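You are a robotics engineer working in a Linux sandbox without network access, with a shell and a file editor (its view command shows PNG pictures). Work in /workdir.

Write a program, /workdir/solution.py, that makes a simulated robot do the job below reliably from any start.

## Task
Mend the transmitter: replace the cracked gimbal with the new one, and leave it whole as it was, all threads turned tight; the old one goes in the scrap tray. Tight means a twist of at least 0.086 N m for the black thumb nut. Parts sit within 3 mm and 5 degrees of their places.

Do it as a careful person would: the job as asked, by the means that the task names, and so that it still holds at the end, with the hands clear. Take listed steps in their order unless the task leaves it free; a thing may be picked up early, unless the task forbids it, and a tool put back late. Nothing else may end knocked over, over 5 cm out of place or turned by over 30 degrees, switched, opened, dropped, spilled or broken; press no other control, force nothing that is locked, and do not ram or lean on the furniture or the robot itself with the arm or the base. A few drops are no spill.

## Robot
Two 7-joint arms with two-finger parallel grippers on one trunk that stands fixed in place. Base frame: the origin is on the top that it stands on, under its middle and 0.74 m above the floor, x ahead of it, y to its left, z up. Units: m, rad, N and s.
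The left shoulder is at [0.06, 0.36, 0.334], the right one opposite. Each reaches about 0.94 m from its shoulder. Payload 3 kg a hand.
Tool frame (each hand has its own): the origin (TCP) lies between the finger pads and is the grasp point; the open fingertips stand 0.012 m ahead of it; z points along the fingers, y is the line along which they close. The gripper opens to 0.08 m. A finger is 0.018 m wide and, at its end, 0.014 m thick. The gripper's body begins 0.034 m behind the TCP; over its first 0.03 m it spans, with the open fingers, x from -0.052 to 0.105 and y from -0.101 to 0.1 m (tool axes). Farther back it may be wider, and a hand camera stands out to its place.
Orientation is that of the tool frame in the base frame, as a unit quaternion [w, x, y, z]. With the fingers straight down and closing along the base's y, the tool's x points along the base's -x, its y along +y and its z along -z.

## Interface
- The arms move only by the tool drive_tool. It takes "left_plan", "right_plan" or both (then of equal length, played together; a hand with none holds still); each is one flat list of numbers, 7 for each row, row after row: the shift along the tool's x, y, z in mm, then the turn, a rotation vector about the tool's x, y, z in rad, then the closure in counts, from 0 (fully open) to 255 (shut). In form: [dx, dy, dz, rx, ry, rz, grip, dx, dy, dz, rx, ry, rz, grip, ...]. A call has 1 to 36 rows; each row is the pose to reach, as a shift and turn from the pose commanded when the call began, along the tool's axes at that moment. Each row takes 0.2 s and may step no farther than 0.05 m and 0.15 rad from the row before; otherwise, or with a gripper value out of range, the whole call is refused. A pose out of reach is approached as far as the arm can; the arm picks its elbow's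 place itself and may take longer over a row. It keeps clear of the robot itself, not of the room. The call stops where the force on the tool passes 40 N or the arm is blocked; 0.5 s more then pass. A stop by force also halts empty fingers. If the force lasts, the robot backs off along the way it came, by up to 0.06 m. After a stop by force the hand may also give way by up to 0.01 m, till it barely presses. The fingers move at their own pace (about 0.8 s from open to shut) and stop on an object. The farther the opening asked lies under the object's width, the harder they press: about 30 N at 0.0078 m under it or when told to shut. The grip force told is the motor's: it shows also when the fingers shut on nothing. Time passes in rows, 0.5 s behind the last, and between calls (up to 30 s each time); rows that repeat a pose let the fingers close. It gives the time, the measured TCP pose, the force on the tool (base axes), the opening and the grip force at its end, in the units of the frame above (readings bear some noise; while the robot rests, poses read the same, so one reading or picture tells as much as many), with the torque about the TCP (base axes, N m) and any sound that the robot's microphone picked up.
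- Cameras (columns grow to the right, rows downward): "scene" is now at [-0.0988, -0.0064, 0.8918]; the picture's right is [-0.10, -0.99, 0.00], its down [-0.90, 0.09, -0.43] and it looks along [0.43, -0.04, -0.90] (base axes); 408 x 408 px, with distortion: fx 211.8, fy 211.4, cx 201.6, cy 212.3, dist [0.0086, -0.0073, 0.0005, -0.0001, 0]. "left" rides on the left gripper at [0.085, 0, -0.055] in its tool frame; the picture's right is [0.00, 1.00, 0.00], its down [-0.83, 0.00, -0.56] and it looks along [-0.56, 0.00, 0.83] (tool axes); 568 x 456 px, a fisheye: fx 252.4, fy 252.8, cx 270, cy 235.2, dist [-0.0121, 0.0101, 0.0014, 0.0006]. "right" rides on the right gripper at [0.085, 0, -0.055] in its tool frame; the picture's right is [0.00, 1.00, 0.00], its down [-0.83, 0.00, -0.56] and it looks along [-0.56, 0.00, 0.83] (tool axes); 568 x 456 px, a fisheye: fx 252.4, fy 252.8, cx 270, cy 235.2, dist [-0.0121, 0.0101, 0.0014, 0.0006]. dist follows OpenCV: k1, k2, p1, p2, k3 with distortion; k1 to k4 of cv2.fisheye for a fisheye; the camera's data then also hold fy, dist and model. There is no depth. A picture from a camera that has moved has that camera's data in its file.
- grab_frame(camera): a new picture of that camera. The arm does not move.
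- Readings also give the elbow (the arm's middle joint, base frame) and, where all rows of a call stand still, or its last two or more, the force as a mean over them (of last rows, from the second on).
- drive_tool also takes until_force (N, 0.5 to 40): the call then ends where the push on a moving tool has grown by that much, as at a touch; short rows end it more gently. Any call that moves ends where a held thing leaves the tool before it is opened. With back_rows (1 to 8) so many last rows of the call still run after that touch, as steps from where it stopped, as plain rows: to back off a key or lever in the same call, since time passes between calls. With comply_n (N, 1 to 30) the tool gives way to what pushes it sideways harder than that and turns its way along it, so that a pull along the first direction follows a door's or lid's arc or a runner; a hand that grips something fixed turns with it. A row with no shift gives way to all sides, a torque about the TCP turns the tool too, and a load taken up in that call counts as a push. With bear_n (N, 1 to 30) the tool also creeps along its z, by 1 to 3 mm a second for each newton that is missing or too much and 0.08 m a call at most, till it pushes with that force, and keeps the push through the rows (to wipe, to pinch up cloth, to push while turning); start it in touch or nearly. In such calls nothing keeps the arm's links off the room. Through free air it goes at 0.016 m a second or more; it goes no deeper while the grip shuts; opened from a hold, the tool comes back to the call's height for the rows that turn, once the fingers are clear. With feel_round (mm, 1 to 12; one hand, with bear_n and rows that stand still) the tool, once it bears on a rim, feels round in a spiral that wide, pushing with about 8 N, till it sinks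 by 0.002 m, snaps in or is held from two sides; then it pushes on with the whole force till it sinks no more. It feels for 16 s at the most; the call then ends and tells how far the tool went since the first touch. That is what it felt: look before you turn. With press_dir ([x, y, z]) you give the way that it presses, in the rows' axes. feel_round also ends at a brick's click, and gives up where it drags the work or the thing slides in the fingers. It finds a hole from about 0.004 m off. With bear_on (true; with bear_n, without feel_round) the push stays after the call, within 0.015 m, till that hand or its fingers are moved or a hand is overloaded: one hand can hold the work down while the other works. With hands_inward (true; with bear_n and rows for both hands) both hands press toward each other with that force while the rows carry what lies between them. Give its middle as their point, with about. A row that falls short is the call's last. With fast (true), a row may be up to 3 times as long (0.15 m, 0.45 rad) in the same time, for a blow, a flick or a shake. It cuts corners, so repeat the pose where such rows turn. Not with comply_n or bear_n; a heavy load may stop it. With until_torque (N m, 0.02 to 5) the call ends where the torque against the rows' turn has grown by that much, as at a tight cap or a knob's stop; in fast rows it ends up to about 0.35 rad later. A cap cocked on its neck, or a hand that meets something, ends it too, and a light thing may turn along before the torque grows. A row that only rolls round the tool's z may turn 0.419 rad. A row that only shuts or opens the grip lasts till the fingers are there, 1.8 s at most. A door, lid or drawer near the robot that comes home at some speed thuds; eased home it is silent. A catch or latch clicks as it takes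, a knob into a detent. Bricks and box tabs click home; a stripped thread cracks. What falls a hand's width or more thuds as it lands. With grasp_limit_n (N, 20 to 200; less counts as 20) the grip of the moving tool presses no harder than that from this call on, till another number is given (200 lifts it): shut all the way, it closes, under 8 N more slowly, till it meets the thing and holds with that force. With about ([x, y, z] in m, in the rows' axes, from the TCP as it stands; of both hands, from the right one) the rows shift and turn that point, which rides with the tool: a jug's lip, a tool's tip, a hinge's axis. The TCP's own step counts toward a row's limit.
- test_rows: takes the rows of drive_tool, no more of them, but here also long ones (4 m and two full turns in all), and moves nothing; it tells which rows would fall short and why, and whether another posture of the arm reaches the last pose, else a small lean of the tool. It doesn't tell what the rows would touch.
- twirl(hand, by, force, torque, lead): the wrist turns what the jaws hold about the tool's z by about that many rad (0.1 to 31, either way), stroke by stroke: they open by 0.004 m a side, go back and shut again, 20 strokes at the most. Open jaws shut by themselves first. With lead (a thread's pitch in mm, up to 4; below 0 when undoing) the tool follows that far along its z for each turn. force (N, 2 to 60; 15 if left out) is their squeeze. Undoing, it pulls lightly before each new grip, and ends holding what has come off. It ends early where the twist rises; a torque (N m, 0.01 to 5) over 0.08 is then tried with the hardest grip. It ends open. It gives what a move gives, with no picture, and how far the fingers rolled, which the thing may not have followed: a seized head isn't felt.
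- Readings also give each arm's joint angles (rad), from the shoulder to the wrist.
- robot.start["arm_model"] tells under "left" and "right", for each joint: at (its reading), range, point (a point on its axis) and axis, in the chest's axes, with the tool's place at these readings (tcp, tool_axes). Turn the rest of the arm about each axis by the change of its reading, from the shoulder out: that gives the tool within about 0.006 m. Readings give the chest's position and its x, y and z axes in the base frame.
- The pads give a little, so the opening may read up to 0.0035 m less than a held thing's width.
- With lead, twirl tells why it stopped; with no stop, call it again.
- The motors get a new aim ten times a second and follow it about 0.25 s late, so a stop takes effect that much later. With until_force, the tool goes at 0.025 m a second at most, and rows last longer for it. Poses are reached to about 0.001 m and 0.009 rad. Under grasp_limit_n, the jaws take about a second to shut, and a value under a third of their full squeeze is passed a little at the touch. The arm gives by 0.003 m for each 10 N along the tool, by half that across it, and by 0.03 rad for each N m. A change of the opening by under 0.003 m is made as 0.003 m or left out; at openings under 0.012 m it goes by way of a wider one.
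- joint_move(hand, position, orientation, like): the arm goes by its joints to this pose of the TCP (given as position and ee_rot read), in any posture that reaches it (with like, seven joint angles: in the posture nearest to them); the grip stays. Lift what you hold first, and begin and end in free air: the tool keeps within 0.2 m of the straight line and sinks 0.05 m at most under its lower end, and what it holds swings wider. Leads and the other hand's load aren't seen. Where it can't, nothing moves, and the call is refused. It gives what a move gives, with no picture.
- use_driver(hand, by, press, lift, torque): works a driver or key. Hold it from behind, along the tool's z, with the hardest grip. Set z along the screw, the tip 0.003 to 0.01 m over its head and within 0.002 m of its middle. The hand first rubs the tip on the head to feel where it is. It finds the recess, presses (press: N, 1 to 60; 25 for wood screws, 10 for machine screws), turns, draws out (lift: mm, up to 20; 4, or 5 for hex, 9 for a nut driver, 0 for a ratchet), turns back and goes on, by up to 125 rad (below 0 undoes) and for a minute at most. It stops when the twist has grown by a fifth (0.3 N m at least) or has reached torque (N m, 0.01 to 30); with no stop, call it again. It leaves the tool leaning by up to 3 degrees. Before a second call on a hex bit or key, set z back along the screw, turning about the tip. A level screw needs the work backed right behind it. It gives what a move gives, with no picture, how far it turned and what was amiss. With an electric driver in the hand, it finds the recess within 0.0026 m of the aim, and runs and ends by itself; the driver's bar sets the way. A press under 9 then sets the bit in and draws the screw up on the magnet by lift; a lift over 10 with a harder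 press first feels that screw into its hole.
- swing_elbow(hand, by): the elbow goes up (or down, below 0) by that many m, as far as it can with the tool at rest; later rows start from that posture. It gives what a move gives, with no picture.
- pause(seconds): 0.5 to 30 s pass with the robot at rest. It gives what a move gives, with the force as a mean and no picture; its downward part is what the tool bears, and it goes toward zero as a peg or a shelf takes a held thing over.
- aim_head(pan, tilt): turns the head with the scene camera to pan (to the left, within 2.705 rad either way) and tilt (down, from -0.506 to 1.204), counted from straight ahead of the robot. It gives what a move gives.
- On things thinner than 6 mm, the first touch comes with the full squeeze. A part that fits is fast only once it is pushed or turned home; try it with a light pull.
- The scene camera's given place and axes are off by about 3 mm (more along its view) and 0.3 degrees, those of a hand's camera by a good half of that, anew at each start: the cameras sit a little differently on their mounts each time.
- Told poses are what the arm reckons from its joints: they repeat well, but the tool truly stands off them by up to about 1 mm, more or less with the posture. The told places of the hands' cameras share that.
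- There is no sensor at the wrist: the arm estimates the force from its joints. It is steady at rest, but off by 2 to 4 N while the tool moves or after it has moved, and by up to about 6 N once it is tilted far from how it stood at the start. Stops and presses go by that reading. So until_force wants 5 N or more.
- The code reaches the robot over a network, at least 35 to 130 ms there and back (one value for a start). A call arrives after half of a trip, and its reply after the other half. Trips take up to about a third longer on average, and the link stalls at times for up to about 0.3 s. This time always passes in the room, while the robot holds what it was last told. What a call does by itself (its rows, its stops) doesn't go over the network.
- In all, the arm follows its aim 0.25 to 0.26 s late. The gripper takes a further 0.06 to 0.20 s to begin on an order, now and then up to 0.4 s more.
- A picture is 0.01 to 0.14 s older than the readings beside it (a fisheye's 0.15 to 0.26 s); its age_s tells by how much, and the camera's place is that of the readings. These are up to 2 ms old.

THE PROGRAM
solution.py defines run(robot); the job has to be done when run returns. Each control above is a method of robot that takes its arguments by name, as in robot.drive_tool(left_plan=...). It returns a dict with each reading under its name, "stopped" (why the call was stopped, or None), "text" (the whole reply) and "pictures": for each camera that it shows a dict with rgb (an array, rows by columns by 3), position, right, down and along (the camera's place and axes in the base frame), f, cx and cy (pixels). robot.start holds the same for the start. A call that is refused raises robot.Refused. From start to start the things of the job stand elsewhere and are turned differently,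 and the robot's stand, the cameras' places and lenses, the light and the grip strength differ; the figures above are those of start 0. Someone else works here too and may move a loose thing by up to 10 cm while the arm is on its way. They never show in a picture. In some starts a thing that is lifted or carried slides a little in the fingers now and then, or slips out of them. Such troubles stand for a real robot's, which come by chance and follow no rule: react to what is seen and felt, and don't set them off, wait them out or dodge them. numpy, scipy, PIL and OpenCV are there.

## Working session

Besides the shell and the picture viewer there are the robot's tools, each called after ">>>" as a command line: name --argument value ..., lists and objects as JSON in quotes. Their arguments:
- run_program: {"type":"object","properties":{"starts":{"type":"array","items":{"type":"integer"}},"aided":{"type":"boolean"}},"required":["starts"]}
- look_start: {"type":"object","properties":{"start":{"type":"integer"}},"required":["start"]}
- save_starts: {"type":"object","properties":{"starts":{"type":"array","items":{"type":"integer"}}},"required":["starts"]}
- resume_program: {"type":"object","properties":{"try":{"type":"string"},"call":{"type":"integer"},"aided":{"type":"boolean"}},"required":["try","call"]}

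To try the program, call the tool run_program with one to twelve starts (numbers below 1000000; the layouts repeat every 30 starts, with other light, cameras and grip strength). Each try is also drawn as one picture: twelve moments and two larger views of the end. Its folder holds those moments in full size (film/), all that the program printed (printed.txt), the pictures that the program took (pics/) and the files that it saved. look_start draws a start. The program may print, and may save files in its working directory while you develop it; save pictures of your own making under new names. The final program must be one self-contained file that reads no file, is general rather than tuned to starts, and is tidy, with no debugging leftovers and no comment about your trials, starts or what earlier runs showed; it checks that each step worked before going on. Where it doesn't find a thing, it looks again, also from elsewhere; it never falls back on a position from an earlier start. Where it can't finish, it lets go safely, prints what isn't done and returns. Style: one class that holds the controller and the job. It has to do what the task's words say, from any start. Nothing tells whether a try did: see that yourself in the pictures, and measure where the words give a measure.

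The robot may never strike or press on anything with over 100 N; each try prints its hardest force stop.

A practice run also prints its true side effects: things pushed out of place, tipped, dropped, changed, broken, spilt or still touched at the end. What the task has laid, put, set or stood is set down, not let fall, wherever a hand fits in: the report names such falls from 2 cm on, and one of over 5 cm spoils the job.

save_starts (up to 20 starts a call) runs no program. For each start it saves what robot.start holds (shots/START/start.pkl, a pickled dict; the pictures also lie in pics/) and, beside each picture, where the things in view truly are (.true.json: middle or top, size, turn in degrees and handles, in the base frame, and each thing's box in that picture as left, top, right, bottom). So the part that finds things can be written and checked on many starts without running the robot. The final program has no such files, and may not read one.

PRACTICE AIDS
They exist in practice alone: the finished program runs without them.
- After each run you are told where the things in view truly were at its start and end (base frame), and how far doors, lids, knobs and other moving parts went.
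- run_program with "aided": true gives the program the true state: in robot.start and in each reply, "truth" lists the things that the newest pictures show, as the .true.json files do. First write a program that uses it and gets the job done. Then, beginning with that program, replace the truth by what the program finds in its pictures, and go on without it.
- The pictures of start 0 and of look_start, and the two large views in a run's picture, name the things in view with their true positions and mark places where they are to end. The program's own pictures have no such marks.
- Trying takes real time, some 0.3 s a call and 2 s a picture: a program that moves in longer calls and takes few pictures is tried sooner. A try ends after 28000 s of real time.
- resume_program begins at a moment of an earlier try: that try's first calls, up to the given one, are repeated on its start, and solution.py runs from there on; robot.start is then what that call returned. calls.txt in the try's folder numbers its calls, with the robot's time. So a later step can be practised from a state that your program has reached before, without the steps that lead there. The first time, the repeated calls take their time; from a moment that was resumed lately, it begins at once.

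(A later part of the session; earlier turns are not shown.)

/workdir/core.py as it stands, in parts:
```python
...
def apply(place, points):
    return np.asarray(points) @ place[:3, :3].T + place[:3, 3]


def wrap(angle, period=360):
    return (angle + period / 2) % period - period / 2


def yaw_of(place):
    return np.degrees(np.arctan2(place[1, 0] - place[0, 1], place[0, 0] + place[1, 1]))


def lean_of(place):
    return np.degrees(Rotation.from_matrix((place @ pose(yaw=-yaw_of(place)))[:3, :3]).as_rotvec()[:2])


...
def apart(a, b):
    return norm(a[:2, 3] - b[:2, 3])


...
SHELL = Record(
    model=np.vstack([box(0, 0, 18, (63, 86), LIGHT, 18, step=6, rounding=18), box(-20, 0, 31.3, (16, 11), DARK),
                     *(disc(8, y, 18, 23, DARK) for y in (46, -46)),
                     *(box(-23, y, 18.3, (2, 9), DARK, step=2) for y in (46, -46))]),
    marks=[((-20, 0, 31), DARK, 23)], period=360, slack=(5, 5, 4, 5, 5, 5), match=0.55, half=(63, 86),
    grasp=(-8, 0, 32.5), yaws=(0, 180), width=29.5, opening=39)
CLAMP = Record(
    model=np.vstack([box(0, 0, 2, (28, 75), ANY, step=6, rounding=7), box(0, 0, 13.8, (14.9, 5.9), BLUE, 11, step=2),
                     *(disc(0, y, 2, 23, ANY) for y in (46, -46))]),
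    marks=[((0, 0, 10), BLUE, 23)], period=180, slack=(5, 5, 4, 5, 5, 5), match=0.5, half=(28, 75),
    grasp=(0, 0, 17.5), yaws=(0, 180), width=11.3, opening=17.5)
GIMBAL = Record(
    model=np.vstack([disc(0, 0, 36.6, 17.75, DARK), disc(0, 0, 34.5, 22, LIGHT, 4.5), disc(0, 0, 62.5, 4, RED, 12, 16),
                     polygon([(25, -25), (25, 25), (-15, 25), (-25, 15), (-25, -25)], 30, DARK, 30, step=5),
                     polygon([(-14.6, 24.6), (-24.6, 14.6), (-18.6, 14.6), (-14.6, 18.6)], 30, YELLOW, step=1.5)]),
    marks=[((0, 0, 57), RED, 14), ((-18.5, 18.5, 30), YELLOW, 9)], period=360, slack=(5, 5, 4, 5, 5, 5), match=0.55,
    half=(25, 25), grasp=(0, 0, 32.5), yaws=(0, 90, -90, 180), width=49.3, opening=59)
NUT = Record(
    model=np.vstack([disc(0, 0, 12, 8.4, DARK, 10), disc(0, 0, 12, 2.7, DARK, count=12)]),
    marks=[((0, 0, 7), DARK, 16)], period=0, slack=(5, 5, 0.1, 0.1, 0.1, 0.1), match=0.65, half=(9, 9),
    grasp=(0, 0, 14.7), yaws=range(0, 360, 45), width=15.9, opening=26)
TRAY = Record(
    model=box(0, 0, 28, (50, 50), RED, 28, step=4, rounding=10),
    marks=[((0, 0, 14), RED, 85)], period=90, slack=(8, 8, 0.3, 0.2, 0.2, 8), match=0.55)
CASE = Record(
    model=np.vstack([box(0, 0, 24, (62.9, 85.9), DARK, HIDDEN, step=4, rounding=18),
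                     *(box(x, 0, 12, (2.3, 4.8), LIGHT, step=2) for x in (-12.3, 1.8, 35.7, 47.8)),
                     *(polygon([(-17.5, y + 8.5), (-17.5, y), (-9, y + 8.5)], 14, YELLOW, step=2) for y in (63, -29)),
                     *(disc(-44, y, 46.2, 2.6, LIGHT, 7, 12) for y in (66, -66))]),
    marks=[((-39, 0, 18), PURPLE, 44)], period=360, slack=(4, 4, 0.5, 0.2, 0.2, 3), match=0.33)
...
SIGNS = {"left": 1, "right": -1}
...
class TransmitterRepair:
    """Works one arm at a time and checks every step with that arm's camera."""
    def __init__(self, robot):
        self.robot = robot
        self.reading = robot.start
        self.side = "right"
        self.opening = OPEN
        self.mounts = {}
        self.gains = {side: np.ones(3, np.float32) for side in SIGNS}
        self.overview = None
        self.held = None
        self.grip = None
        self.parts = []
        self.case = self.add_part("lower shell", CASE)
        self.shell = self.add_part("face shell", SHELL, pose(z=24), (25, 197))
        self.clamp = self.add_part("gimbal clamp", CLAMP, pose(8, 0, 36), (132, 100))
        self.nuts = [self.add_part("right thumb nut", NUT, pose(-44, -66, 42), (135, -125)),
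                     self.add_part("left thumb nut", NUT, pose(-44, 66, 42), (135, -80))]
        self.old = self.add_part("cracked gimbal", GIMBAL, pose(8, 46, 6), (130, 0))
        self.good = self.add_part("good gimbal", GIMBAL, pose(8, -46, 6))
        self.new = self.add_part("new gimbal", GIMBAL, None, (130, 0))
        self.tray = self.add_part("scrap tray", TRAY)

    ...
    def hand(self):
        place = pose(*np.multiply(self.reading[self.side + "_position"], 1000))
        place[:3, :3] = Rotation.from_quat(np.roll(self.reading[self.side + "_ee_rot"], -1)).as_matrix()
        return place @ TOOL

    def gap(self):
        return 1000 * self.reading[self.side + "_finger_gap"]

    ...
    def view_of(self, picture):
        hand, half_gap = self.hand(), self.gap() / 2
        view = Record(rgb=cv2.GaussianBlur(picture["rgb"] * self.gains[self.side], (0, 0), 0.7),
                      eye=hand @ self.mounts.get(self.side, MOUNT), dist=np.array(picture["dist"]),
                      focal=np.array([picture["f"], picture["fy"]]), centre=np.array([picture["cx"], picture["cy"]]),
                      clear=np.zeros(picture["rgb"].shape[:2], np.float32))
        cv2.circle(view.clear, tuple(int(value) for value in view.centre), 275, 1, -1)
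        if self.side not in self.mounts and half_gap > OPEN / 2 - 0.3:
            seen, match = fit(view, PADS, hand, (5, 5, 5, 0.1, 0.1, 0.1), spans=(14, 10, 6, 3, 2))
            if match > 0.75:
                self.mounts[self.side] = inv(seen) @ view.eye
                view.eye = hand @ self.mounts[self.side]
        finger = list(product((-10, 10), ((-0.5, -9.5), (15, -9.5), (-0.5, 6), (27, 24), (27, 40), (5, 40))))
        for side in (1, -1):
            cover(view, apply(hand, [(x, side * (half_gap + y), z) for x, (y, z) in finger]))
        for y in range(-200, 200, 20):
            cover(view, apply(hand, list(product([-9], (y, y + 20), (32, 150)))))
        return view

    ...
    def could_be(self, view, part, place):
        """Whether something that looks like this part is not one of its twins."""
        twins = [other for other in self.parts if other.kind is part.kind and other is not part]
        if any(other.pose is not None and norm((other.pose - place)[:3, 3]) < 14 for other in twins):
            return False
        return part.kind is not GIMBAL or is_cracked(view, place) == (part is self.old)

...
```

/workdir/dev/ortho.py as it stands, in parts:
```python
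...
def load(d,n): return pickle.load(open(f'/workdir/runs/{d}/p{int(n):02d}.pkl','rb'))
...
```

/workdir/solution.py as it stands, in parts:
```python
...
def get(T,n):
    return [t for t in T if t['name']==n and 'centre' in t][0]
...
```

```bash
    def spin(self, nut, turn, stroke):
        """Run a nut along its thread by this turn (above zero undoes) in long strokes, ending open at their start."""
        x, y, z = apply(self.seat_of(nut), NUT.grasp)
        rise = PITCH / 360
        start, z = (stroke[0], z) if turn > 0 else (stroke[1], z + THREAD_TURN * rise)
        self.opening = NUT.opening
        while abs(turn) > 1:
            part = np.sign(turn) * min(abs(turn), stroke[1] - stroke[0])
            angles = np.linspace(0, part, 2 + int(abs(part) / 23))
            forth = [pose(x, y, z + angle * rise, start + angle) for angle in (0, *angles, part)]
            z, turn = z + part * rise, turn - part
            back = [pose(x, y, z, start + angle) for angle in angles[::-1]]
            openings = [NUT.opening] + [0] * (len(forth) - 1) + [NUT.opening] * len(back)
            if self.call("drive_tool", **self.plan(forth + back, openings), grasp_limit_n=200 if part > 0 else 20):
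                self.set_jaws(NUT.opening)
                self.move(back[-1])

    def reach_nut(self, nut, yaw):
        """Bring the open jaws round a nut that sits on its stud."""
        self.opening = NUT.opening
        self.travel(pose(*self.seat_of(nut)[:2, 3], CARRY_HEIGHT, yaw))
        self.ease(pose(*apply(self.seat_of(nut), NUT.grasp) + 28 * UP, yaw))
        self.track(self.look(), self.shell)
        if not self.ease(pose(*apply(self.seat_of(nut), NUT.grasp), yaw)):
            raise RuntimeError(f"something is in the way of the {nut.name}")

    def twirl(self, by, **options):
        return self.call("twirl", hand=self.side, by=by, lead=float(np.sign(by) * PITCH), force=25, **options)

    # The steps of the job

    def attempts(self, *wanted):
        """Begin each try at a step with a fresh look at the things that it needs."""
        for _ in range(6):
            self.survey(self.case, *wanted)
            yield
        raise RuntimeError("six tries did not do it")

    def inspect(self):
        for self.side in ("left", "right"):
            self.view_of(self.robot.start["pictures"][self.side])
        self.move(upright(self.hand(), max(FREE_HEIGHT, self.hand()[2, 3])))
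        self.side = "left"
        self.use_arm("right")
        self.survey(self.tray, self.new)
        self.travel(upright(self.case.pose @ pose(20), CARRY_HEIGHT))
        view = self.look()
        self.track(view, self.shell)
        if is_cracked(view, self.good.pose):
            self.old.seat, self.good.seat = self.good.seat, self.old.seat
            self.note(self.shell, self.shell.pose)
        if not is_cracked(view, self.old.pose) or is_cracked(view, self.good.pose):
            raise RuntimeError("it is not plain which gimbal is cracked")
        self.new.seat = self.old.seat

    def unscrew(self, nut):
        for _ in self.attempts(self.tray, self.new):
            spot = self.free_spot(nut, pose(*NUT.grasp), [self.side])
            stroke = self.stroke_at(nut.pose)
            self.reach_nut(nut, stroke[0])
            self.spin(nut, THREAD_TURN, stroke)
            if "come off" in self.twirl(-9):
                break
            self.let_go(nut)
        self.set_jaws(0)
        if not (self.lift(nut) and self.set_down(lambda: spot) and self.lies_at(nut, spot, 8)):
            self.set_aside(nut)

    def set_aside(self, part):
        for _ in self.attempts(self.tray, self.new, part):
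            spot = self.free_spot(part, pose(*part.kind.grasp), [self.side])
            if self.fetch(part, spot) and self.set_down(lambda: spot) and self.lies_at(part, spot, 8):
                return

    def scrap(self, part):
        def goal():
            return self.tray.pose @ pose(z=4)

        for _ in self.attempts(self.tray, self.new, part):
            if self.fetch(part, goal()) and self.set_down(goal, self.tray) and self.lies_at(part, goal(), 18):
                return

    def refit(self, part):
        for _ in self.attempts(part):
            if not self.fetch(part, self.seat_of(part)):
                continue
            if not self.insert(lambda: self.seat_of(part), self.case):
                self.set_held_aside()
                continue
            self.let_go(part)
            if part is not self.shell:
                self.track(self.look(), self.case)
            part.fitted = self.lies_at(part, self.seat_of(part), 3)
            if part.fitted:
                return

    def screw_on(self, nut):
        def goal():
            return pose(*apply(self.seat_of(nut), (0, 0, 5)), stroke[1])

        for _ in self.attempts(nut):
            if not self.fetch(nut, self.seat_of(nut)):
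                continue
            stroke = self.stroke_at(self.seat_of(nut))
            if not self.insert(goal, self.shell):
                self.set_held_aside()
                continue
            self.held = None
            self.set_jaws(NUT.opening)
            self.spin(nut, 90 - THREAD_TURN, stroke)
            nut.fitted = "rose to the torque" in self.twirl(25, torque=TIGHT)
            nut.pose = self.seat_of(nut)
            self.let_go(nut)
            if nut.fitted and self.lies_at(nut, self.seat_of(nut), 2.5):
                return

    def run(self):
        steps = [("find the parts", self.inspect),
                 *((f"take off the {nut.name}", self.unscrew, nut) for nut in self.nuts),
                 *((f"take off the {part.name}", self.set_aside, part) for part in (self.shell, self.clamp)),
                 ("put the cracked gimbal in the scrap tray", self.scrap, self.old),
                 *((f"fit the {part.name}", self.refit, part) for part in (self.new, self.clamp, self.shell)),
                 *((f"tighten the {nut.name}", self.screw_on, nut) for nut in self.nuts)]
        try:
            while steps:
                _, action, *arguments = steps[0]
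                action(*arguments)
                steps.pop(0)
            print("The transmitter is mended and the cracked gimbal is in the scrap tray.")
        except (RuntimeError, self.robot.Refused) as trouble:
            print(f"Stopped, because {trouble}. Not done: {'; '.join(step[0] for step in steps)}.")
            if self.held:
                self.give_up_hold()
        self.rest()


def run(robot):
    TransmitterRepair(robot).run()
E
cat > dev/off.py <<'E'
"""offline helpers on core.py"""
import sys,pickle,glob,json,time
sys.path.insert(0,'/workdir'); sys.path.insert(0,'/workdir/dev')
from core import *
import core
from ortho import load,save,truth
np.set_printoptions(precision=1,suppress=True,linewidth=190)
_J={}
def job(s):
    if s not in _J:
        st=pickle.load(open(f'/workdir/shots/{s}/start.pkl','rb'))
        j=TransmitterRepair(Record(start=st))
        for j.side in ('left','right'): j.view_of(st['pictures'][j.side])
        _J[s]=j
    return _J[s]
def oview(d,n):
    c=load(d,n); j=job(int(d.split('start')[1])); j.side=c['hand']; j.reading=c['read']; v=j.view_of(c); v.c=c; return v
def show(T): return np.r_[T[:3,3],yaw_of(T),lean_of(T)]
def overlay(v,items,scale=2,crop=True,gamma=0.8):
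    im=cv2.resize((255*(v.rgb.clip(0,255)/255)**gamma).astype(np.uint8),None,fx=scale,fy=scale,interpolation=cv2.INTER_CUBIC); P=[]
    for model,T in items:
        _,px,o,seen=[a[0] for a in outline(v,model,T[None])]; c=contrast(v,model,px[None],o)[0]
        for p,s,k in zip(px,seen,c):
            q=((p+.5)*scale-.5).round().astype(int); P.append(q); cv2.circle(im,(int(q[0]),int(q[1])),1,(0,0,255) if not s else (0,255,0) if k>9 else (255,0,255),-1)
    if crop and P:
        lo=np.clip(np.min(P,0)-20*scale,0,[500*scale,400*scale]); hi=np.maximum(np.max(P,0)+20*scale,lo+10); im=im[lo[1]:hi[1],lo[0]:hi[0]]
    return im[::-1,::-1].copy()
E
cat > dev/t10.py <<'E'
from off import *
ims=[]
of=core.fit
for s in (3,5,6,7,9,10,19,28):
    v=oview(f'011_start{s}',1); items=[]
    for name,kind in (('white face shell',SHELL),('scrap tray',TRAY),('new gimbal',GIMBAL),('black thumb nut',NUT)):
        t0=time.time(); m=kind.match; kind.match=0.3
        F=detect(v,kind,np.array([290.,60]),10+np.array([0] if kind is TRAY else [0,-10,24,42])); kind.match=m; t=truth(v.c,name)
        Q=[fit(v,kind.model,f,kind.slack)[1] for f in F]
        print(s,name,'%.2fs'%(time.time()-t0),t and (t['centre'],t['yaw'],t['tilt']))
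        for f,q in zip(F,Q):
            if q>m-0.1: print('      ',show(f),'%.2f'%q,is_cracked(v,f) if kind is GIMBAL else '')
        items+=[(kind.model,f) for f,q in zip(F,Q) if q>m]
    ims.append(overlay(v,items,2))
save(ims,'pics/a.png',3)
E
python dev/t10.py
```

```text
3 white face shell 0.61s ([0.27, 0.13, 0.05], -90.0, 0)
       [270.7 129.9  34.5   0.2   0.   -0.7] 1.00 
3 scrap tray 0.03s ([0.336, -0.11, 0.024], -90.0, 0)
       [ 336.9 -113.4    9.9   -0.1   -0.    -0. ] 0.75 
3 new gimbal 1.15s ([0.181, -0.069, 0.04], -126.0, 16)
       [189.5 -70.5   5.3 -37.1  -0.1 -16.6] 0.92 False
       [189.5 -70.6   5.2 -37.   -0.1 -16.7] 0.92 False
       [277.9  87.3  -1.7  53.9  -0.1   1.3] 0.70 False
3 black thumb nut 0.16s ([0.226, 0.196, 0.058], -90.0, 0)
       [223.7  66.1  34.    0.   -0.   -0. ] 0.73 
       [223.6 205.1  34.    0.   -0.   -0. ] 0.73 
       [219.4 489.7   0.    0.   -0.   -0. ] 0.61 
5 white face shell 0.56s ([0.27, -0.02, 0.05], -90.0, 0)
       [269.8 -18.6  35.9   0.1   0.7  -0.8] 0.97 
5 scrap tray 0.05s None
       [ 335.5 -262.3    9.9   -0.1    0.    -0. ] 0.75 
5 new gimbal 0.98s ([0.175, -0.222, 0.038], 20.0, 15)
       [277.1 -71.5  -4.6  -5.6   0.4   0.8] 0.75 False
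       [ 182.9 -221.7    6.3  110.     0.2  -16.3] 0.75 False
5 black thumb nut 0.16s ([0.226, 0.046, 0.058], -90.0, 0)
       [222.8  47.9  34.    0.   -0.   -0. ] 0.73 
       [223.1 -91.3  34.    0.    0.   -0. ] 0.73 
       [ 492.2 -127.9   -0.    -0.    -0.    -0. ] 0.66 
       [ 497.3 -140.7   34.    -0.    -0.     0. ] 0.61 
       [ 477.9 -160.2   52.    -0.     0.    -0. ] 0.57 
6 white face shell 0.55s ([0.22, 0.03, 0.05], -90.0, 0)
       [220.4  30.1  34.9  -0.1   0.1   0. ] 1.00 
6 scrap tray 0.07s None
       [ 285.5 -213.6   10.1   -0.1    0.    -0. ] 0.75 
6 new gimbal 1.01s ([0.182, 0.179, 0.042], 128.0, 0)
       [ 181.9  180.3    9.  -141.8   -0.1   -0.2] 0.88 False
       [ 181.9  180.3    9.1 -141.8   -0.1   -0.2] 0.87 False
       [224.8 -19.1  -2.5  53.9  -0.1   0.2] 0.69 False
       [225.4  79.1  -2.   43.4  -0.3  -0.6] 0.66 False
       [185.5 173.3  11.   -7.8 -13.2  -7.2] 0.54 False
6 black thumb nut 0.14s ([0.176, 0.096, 0.058], -90.0, 0)
       [512.9 134.8  10.   -0.    0.   -0. ] 0.73 
       [447.9 -35.2  34.    0.   -0.    0. ] 0.68 
       [503.2 244.   10.   -0.   -0.    0. ] 0.66 
       [170.  -39.7  34.    0.    0.   -0. ] 0.64 
       [438.3 -85.5  10.   -0.    0.   -0. ] 0.55 
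       [433.9  14.   34.    0.    0.   -0. ] 0.55 
7 white face shell 0.59s ([0.27, -0.02, 0.05], -90.0, 0)
       [269.9 -20.1  35.3   0.3   0.3  -0.5] 0.98 
7 scrap tray 0.03s None
       [ 336.7 -263.6    9.9    0.2    0.    -0. ] 0.75 
7 new gimbal 0.87s ([0.179, -0.198, 0.039], 170.0, 20)
       [ 189.5 -200.3    6.6  -99.9    0.5  -19.8] 0.81 False
       [ 188.9 -202.2    3.9  -99.5    0.3  -20.1] 0.80 False
       [278.  -73.7  -5.2  90.7   0.1   0. ] 0.73 False
7 black thumb nut 0.14s ([0.226, 0.046, 0.058], -90.0, 0)
       [223.1 -93.4  34.    0.    0.   -0. ] 0.74 
       [224.2 352.8  -0.   -0.    0.   -0. ] 0.74 
       [250.  352.2  -0.   -0.   -0.   -0. ] 0.68 
       [250.5 367.7  10.   -0.   -0.   -0. ] 0.66 
       [222.4  46.8  34.    0.   -0.   -0. ] 0.64 
       [516.  -67.9  10.   -0.   -0.   -0. ] 0.63 
       [224.5 376.9  -0.   -0.    0.    0. ] 0.60 
9 white face shell 0.46s ([0.27, 0.03, 0.05], -90.0, 0)
       [269.5  29.4  35.3  -0.2   0.3  -0.2] 1.00 
9 scrap tray 0.04s None
       [ 334.5 -214.6    9.9   -0.2   -0.    -0. ] 0.75 
9 new gimbal 1.17s ([0.176, -0.184, 0.039], 127.0, 14)
       [ 182.6 -188.1    4.9 -140.3   -1.6  -15.9] 0.86 False
       [ 181.9 -189.3    2.8 -140.9   -1.5  -15.6] 0.85 False
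       [276.7 -18.2   2.5  34.6   1.    0.9] 0.70 False
9 black thumb nut 0.21s ([0.226, 0.096, 0.058], -90.0, 0)
       [222.6 -40.2  34.    0.    0.   -0. ] 0.73 
       [222.8  99.1  34.    0.   -0.   -0. ] 0.73 
       [495.7 -42.   10.    0.   -0.    0. ] 0.64 
       [483.5   9.7  -0.   -0.    0.   -0. ] 0.57 
10 white face shell 0.53s ([0.27, 0.13, 0.05], -90.0, 0)
       [269.7 130.2  35.6   0.2   0.1  -0.1] 0.99 
10 scrap tray 0.04s ([0.336, -0.11, 0.024], -90.0, 0)
       [ 335.9 -112.7   10.     0.     0.    -0. ] 0.75 
10 new gimbal 1.23s ([0.172, -0.07, 0.037], -83.0, 16)
       [178.7 -70.9   2.9   7.2   0.2 -15.4] 0.85 False
       [179.5 -70.2   6.3   7.6  -0.1 -15.4] 0.85 False
       [277.8  87.4  -1.   66.2  -0.5   0.1] 0.70 False
10 black thumb nut 0.20s ([0.226, 0.196, 0.058], -90.0, 0)
       [222.8  66.   34.    0.   -0.   -0. ] 0.73 
       [222.6 206.   34.    0.   -0.   -0. ] 0.73 
       [531.8   0.1  10.    0.   -0.    0. ] 0.70 
       [217.5 492.4   0.    0.   -0.    0. ] 0.61 
       [505.1 -45.2  10.   -0.   -0.   -0. ] 0.57 
       [497.1  49.5  34.    0.    0.   -0. ] 0.57 
19 white face shell 0.70s ([0.22, 0.03, 0.05], -90.0, 0)
       [220.2  28.7  34.5   0.2  -0.    0.9] 0.98 
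19 scrap tray 0.09s None
       [ 286.9 -214.9   10.     0.1    0.    -0. ] 0.75 
19 new gimbal 1.28s ([0.151, -0.191, 0.042], -54.0, 0)
       [ 151.5 -194.3    7.9   36.3    0.4   -1. ] 0.87 False
       [225.5 -20.5  -1.7  44.8  -0.4   0.1] 0.72 False
       [228.5  74.7   9.4  85.6  -1.4  -2.1] 0.62 False
19 black thumb nut 0.20s ([0.176, 0.096, 0.058], -90.0, 0)
       [176.5 -37.4  52.    0.    0.   -0. ] 0.73 
       [520.6 186.9  10.   -0.   -0.    0. ] 0.66 
       [474.5 -92.8  10.    0.   -0.    0. ] 0.66 
       [183.5 371.1  34.   -0.   -0.   -0. ] 0.62 
       [200.8 399.7  -0.   -0.    0.    0. ] 0.58 
28 white face shell 0.57s ([0.27, 0.18, 0.05], -90.0, 0)
       [270.5 178.1  34.2   0.1  -0.1  -0.3] 0.93 
28 scrap tray 0.04s ([0.336, -0.06, 0.024], -90.0, 0)
       [336.7 -62.5  10.    0.2  -0.    0. ] 1.00 
28 new gimbal 1.32s ([0.224, -0.034, 0.042], -127.0, 0)
       [223.8 -36.3   5.9 -37.2   0.4   0.2] 0.86 False
       [223.8 -36.2   5.9 -37.3   0.4   0.3] 0.86 False
       [278.5 138.7  -1.6  82.9   0.3   0. ] 0.66 False
       [277.2 225.6   6.5 -44.4  -5.6   1.4] 0.47 True
28 black thumb nut 0.21s ([0.226, 0.246, 0.058], -90.0, 0)
       [223.7 117.4  34.    0.   -0.   -0. ] 0.73 
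       [226.4 244.   52.   -0.   -0.    0. ] 0.73 
       [500.5 -49.3  34.   -0.   -0.   -0. ] 0.70 
       [524.9 -22.4  10.    0.   -0.    0. ] 0.62 
       [520.4 -91.8  10.    0.    0.    0. ] 0.57 
```

View /workdir/pics/a.png

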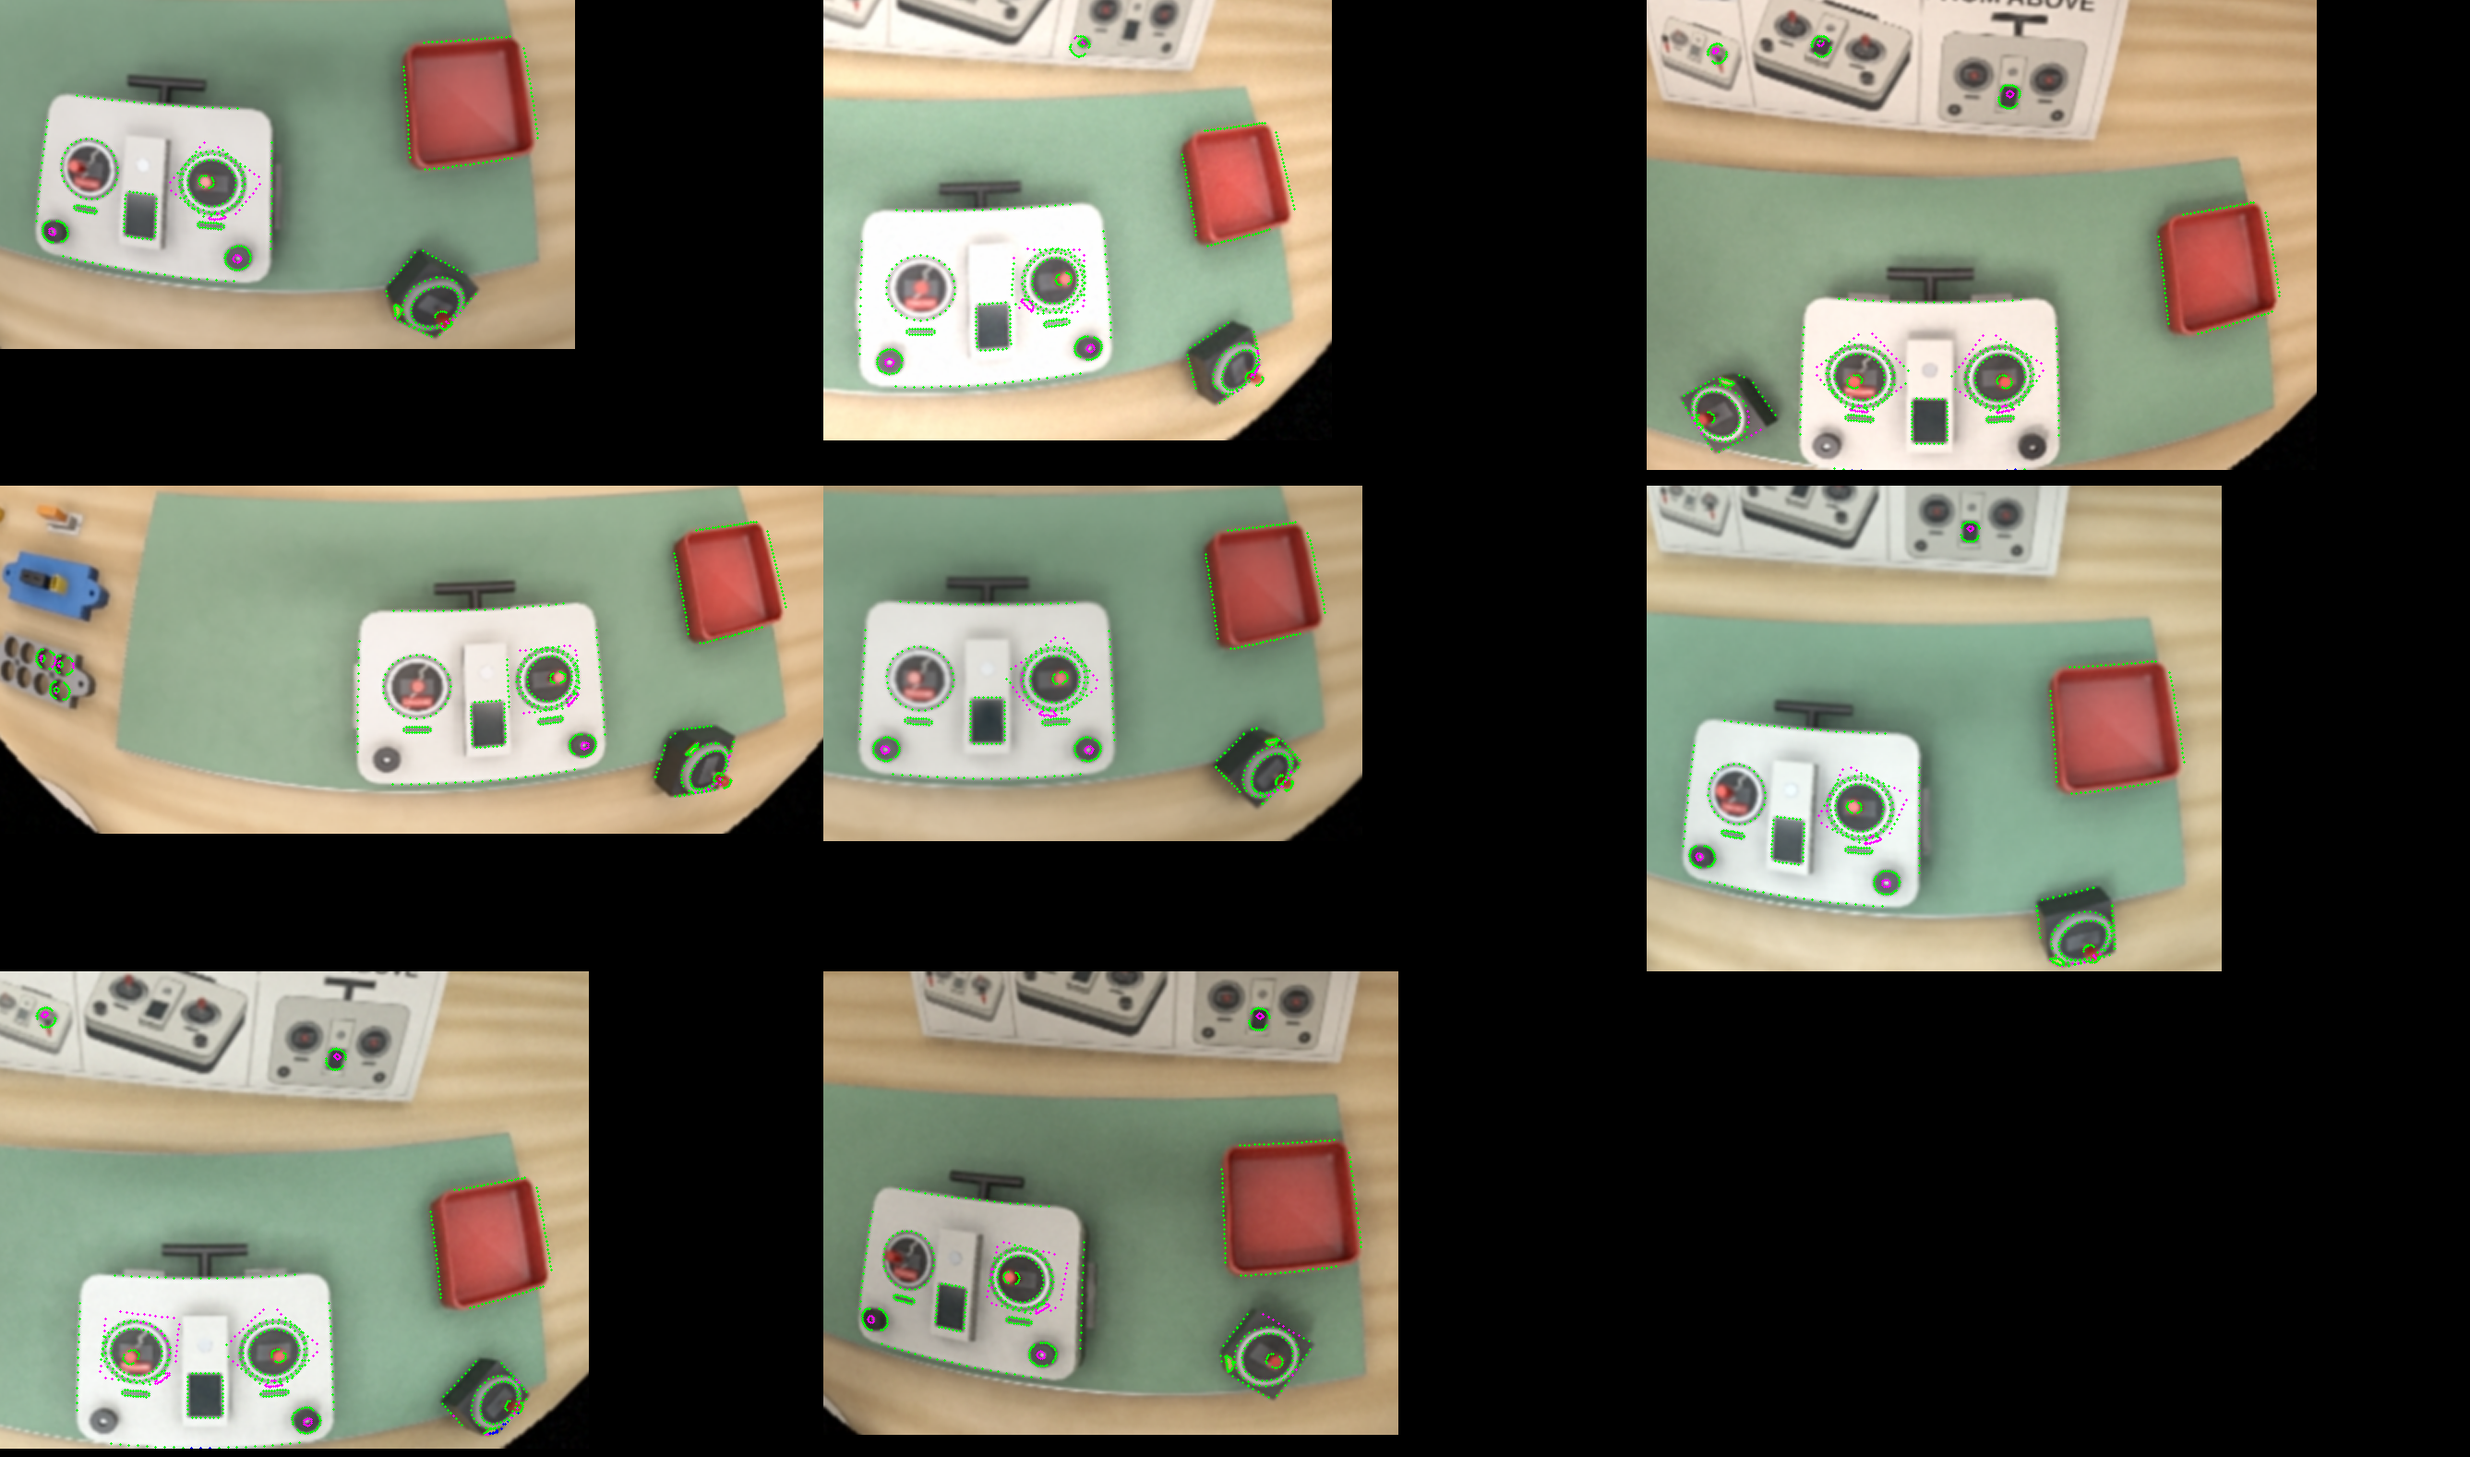

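```bash
cd /workdir && python - <<'E'
s=open('core.py').read()
s=s.replace("RED, 28, step=4, rounding=10)","RED, 20, step=4, rounding=10)")
s=s.replace("        self.gains = {side: np.ones(3, np.float32) for side in SIGNS}\n","")
s=s.replace('picture["rgb"] * self.gains[self.side]','picture["rgb"].astype(np.float32)')
s=s.replace("""        if any(other.pose is not None and norm((other.pose - place)[:3, 3]) < 14 for other in twins):
            return False
""","""        if any(other.pose is not None and apart(other.pose, place) < 1.3 * part.kind.half[0] for other in twins):
            return False
""")
open('core.py','w').write(s)
E
cat > dev/hook.py <<'E'


# ---- development hook ----
import pickle as _pk, traceback as _tb, sys as _sys
np.set_printoptions(precision=1, suppress=True, linewidth=200)
_log = open('log.txt', 'w', buffering=1)
def _show(T): return np.r_[T[:3, 3], yaw_of(T), lean_of(T)]
def _fmt(a):
    if isinstance(a, np.ndarray) and a.shape == (4, 4): return str(_show(a))
    if isinstance(a, Record): return getattr(a, 'name', 'view')
    if callable(a): return 'fn'
    if isinstance(a, float): return '%.1f' % a
    if isinstance(a, tuple): return '(' + ' '.join(map(_fmt, a)) + ')'
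    return str(a)
_S = Record(depth=0, n=0, truth=[], job=None, calls=0, q=0)
def _say(*a): print('%6.1f' % _S.job.reading['t'], '  ' * _S.depth, *a, file=_log)
_NAMES = {'lower shell': 'transmitter lower shell', 'face shell': 'white face shell', 'right thumb nut': 'black thumb nut', 'left thumb nut': 'black thumb nut', 'good gimbal': 'right gimbal'}
def _err(part):
    ts = [t for t in _S.truth or [] if t['name'] == _NAMES.get(part.name, part.name) and 'centre' in t]
    if not ts or part.pose is None: return ''
    c = apply(part.pose, (14 if part.kind is CASE else 0, 0, {id(CASE): 25.5, id(SHELL): 15.5, id(CLAMP): 7, id(GIMBAL): 31.5, id(NUT): 6, id(TRAY): 14}[id(part.kind)]))
    t = min(ts, key=lambda t: norm(np.array(t['centre']) * 1000 - c))
    return 'ERR %s yaw %.1f tilt %s' % (c - np.array(t['centre']) * 1000, wrap(yaw_of(part.pose) - t['yaw'] - 90), t.get('tilt'))
def _wrap(name):
    f = getattr(TransmitterRepair, name)
    def g(self, *a, **k):
        quiet = name in ('track', 'check_hold', 'can_reach', 'move')
        if not quiet: _say('>', name, *map(_fmt, a)); _S.depth += 1
        try: r = f(self, *a, **k)
        finally: _S.depth -= not quiet
        if name == 'track': _say('track', a[1].name, r, 'q %.2f' % _S.q, _fmt(a[1].pose), _err(a[1]))
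        elif name == 'check_hold': _say('hold', self.held.name, r is not None, 'q %.2f' % _S.q, _fmt(inv(self.grip)), _fmt(self.held.pose), _err(self.held))
        elif name == 'move': _say('move', r, _fmt(a[-1]), 'off', _show(inv(a[-1]) @ self.hand()), 'F', self.reading[self.side + '_contact_force'], 'gap %.1f' % self.gap(), 'q', np.array(self.reading[self.side + '_joint angles']), '#%d' % _S.calls)
        elif name == 'can_reach':
            if not r: _say('cannot reach', _fmt(a[-1]))
        else: _say('<', name, _fmt(r), *([_fmt(a[1].pose), _err(a[1])] if name == 'locate' else []))
        _S.q = 0
        return r
    setattr(TransmitterRepair, name, g)
for _n in 'move can_reach swing use_arm track locate survey check_hold choose_grip free_spot take lift let_go give_up_hold hover lower set_down insert set_held_aside fetch lies_at stroke_at spin reach_nut inspect unscrew set_aside scrap refit screw_on stand_up'.split():
    if hasattr(TransmitterRepair, _n): _wrap(_n)
_fit = fit
def fit(*a, **k):
    r = _fit(*a, **k); _S.q = max(_S.q, r[1]); return r
class _Spy:
    def __init__(s, r): s.r = r; s.start = r.start; s.Refused = r.Refused
    def __getattr__(s, name):
        def f(**k):
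            _S.calls += 1
            try: o = getattr(s.r, name)(**k)
            except s.Refused as e: _say('REFUSED', name, e); raise
            if name == 'grab_frame':
                j = _S.job; _S.n += 1; _S.truth = o.get('truth')
                c = dict(o['pictures'][k['camera']], truth=_S.truth, hand=j.side, read={k: v for k, v in j.reading.items() if k not in ('pictures', 'truth', 'arm_model')},
                         mounts=j.mounts, parts={p.name: (p.pose, p.fitted) for p in j.parts}, held=j.held and j.held.name, grip=j.grip)
                _pk.dump(c, open('p%02d.pkl' % _S.n, 'wb')); _say('PIC', _S.n, '#%d' % _S.calls)
            else:
                ex = [l for l in o['text'].split('\n') if not l.startswith(('left_', 'right_', 'chest', 't:', 'head', 'every row')) and 'joints allow' not in l]
                if ex or name in ('twirl', 'joint_move') or 'bear_n' in k or 'grasp_limit_n' in k:
                    h = _S.job.side
                    _say('  ', name, {a: b for a, b in k.items() if a in ('bear_n', 'feel_round', 'by')}, ex, *([np.array(o[h + '_position']) * 1000, 'gap', o[h + '_finger_gap'], o[h + '_grip_force'], 'F', o[h + '_contact_force'], 'q', np.array(o[h + '_joint angles']), '#%d' % _S.calls] if 'left_position' in o else []))
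            return o
        return f
def run(robot):
    _S.job = TransmitterRepair(_Spy(robot))
    try: _S.job.run()
    except Exception: _say(_tb.format_exc()); print(_tb.format_exc()[-400:])
    print('t', _S.job.reading['t'], 'pics', _S.n, 'calls', _S.calls)
E
cat core.py dev/hook.py > solution.py && python -c "import solution" && python - <<'E'
import json,numpy as np
for s in range(30):
    T=json.load(open(f'/workdir/shots/{s}/pics/000_scene.true.json'))['things']
    g=[t for t in T if t['name']=='new gimbal']; f=[t for t in T if t['name']=='white face shell']
    if g and f: g=g[0]; print(s,f[0]['centre'][:2],g['centre'],g['yaw'],g['tilt'],'r %.0f'%(1000*np.hypot(g['centre'][0]-.06,g['centre'][1]+.36)))
E
df -h /workdir | tail -1
```

```text
0 [0.22, 0.03] [0.178, -0.128, 0.042] -90.0 0 r 260
1 [0.22, 0.03] [0.155, -0.186, 0.042] -133.0 0 r 198
2 [0.27, 0.08] [0.219, -0.17, 0.042] 117.0 0 r 248
3 [0.27, 0.13] [0.181, -0.069, 0.04] -126.0 16 r 315
4 [0.27, 0.03] [0.197, -0.135, 0.042] 142.0 0 r 263
5 [0.27, -0.02] [0.175, -0.222, 0.038] 20.0 15 r 180
6 [0.22, 0.03] [0.182, 0.179, 0.042] 128.0 0 r 553
7 [0.27, -0.02] [0.179, -0.198, 0.039] 170.0 20 r 201
8 [0.27, 0.08] [0.216, -0.177, 0.042] 25.0 0 r 240
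9 [0.27, 0.03] [0.176, -0.184, 0.039] 127.0 14 r 211
10 [0.27, 0.13] [0.172, -0.07, 0.037] -83.0 16 r 311
11 [0.27, 0.08] [0.208, -0.108, 0.042] -4.0 0 r 292
12 [0.27, 0.08] [0.237, -0.121, 0.042] -134.0 0 r 297
13 [0.22, 0.13] [0.155, -0.038, 0.042] -102.0 0 r 336
14 [0.27, 0.08] [0.231, -0.116, 0.042] 101.0 0 r 298
15 [0.27, 0.08] [0.228, -0.078, 0.042] -90.0 0 r 328
16 [0.27, 0.13] [0.22, -0.06, 0.042] -42.0 0 r 340
17 [0.27, 0.08] [0.212, -0.09, 0.042] 21.0 0 r 310
18 [0.27, 0.08] [0.201, -0.142, 0.042] 90.0 0 r 260
19 [0.22, 0.03] [0.151, -0.191, 0.042] -54.0 0 r 192
20 [0.27, 0.08] [0.224, -0.133, 0.042] -165.0 0 r 280
21 [0.27, 0.08] [0.229, -0.167, 0.042] -127.0 0 r 257
22 [0.27, 0.08] [0.176, -0.1, 0.039] 137.0 14 r 285
23 [0.27, 0.13] [0.2, -0.035, 0.042] 29.0 0 r 354
24 [0.27, 0.03] [0.217, -0.183, 0.042] 143.0 0 r 237
25 [0.27, 0.08] [0.224, -0.124, 0.042] 145.0 0 r 287
26 [0.27, 0.08] [0.205, -0.102, 0.042] 0.0 0 r 296
27 [0.27, 0.08] [0.215, -0.158, 0.042] -68.0 0 r 255
28 [0.27, 0.18] [0.224, -0.034, 0.042] -127.0 0 r 365
29 [0.27, 0.18] [0.207, -0.073, 0.042] -6.0 0 r 322
/dev/vda        252G  1.7G   80G   3% /
```

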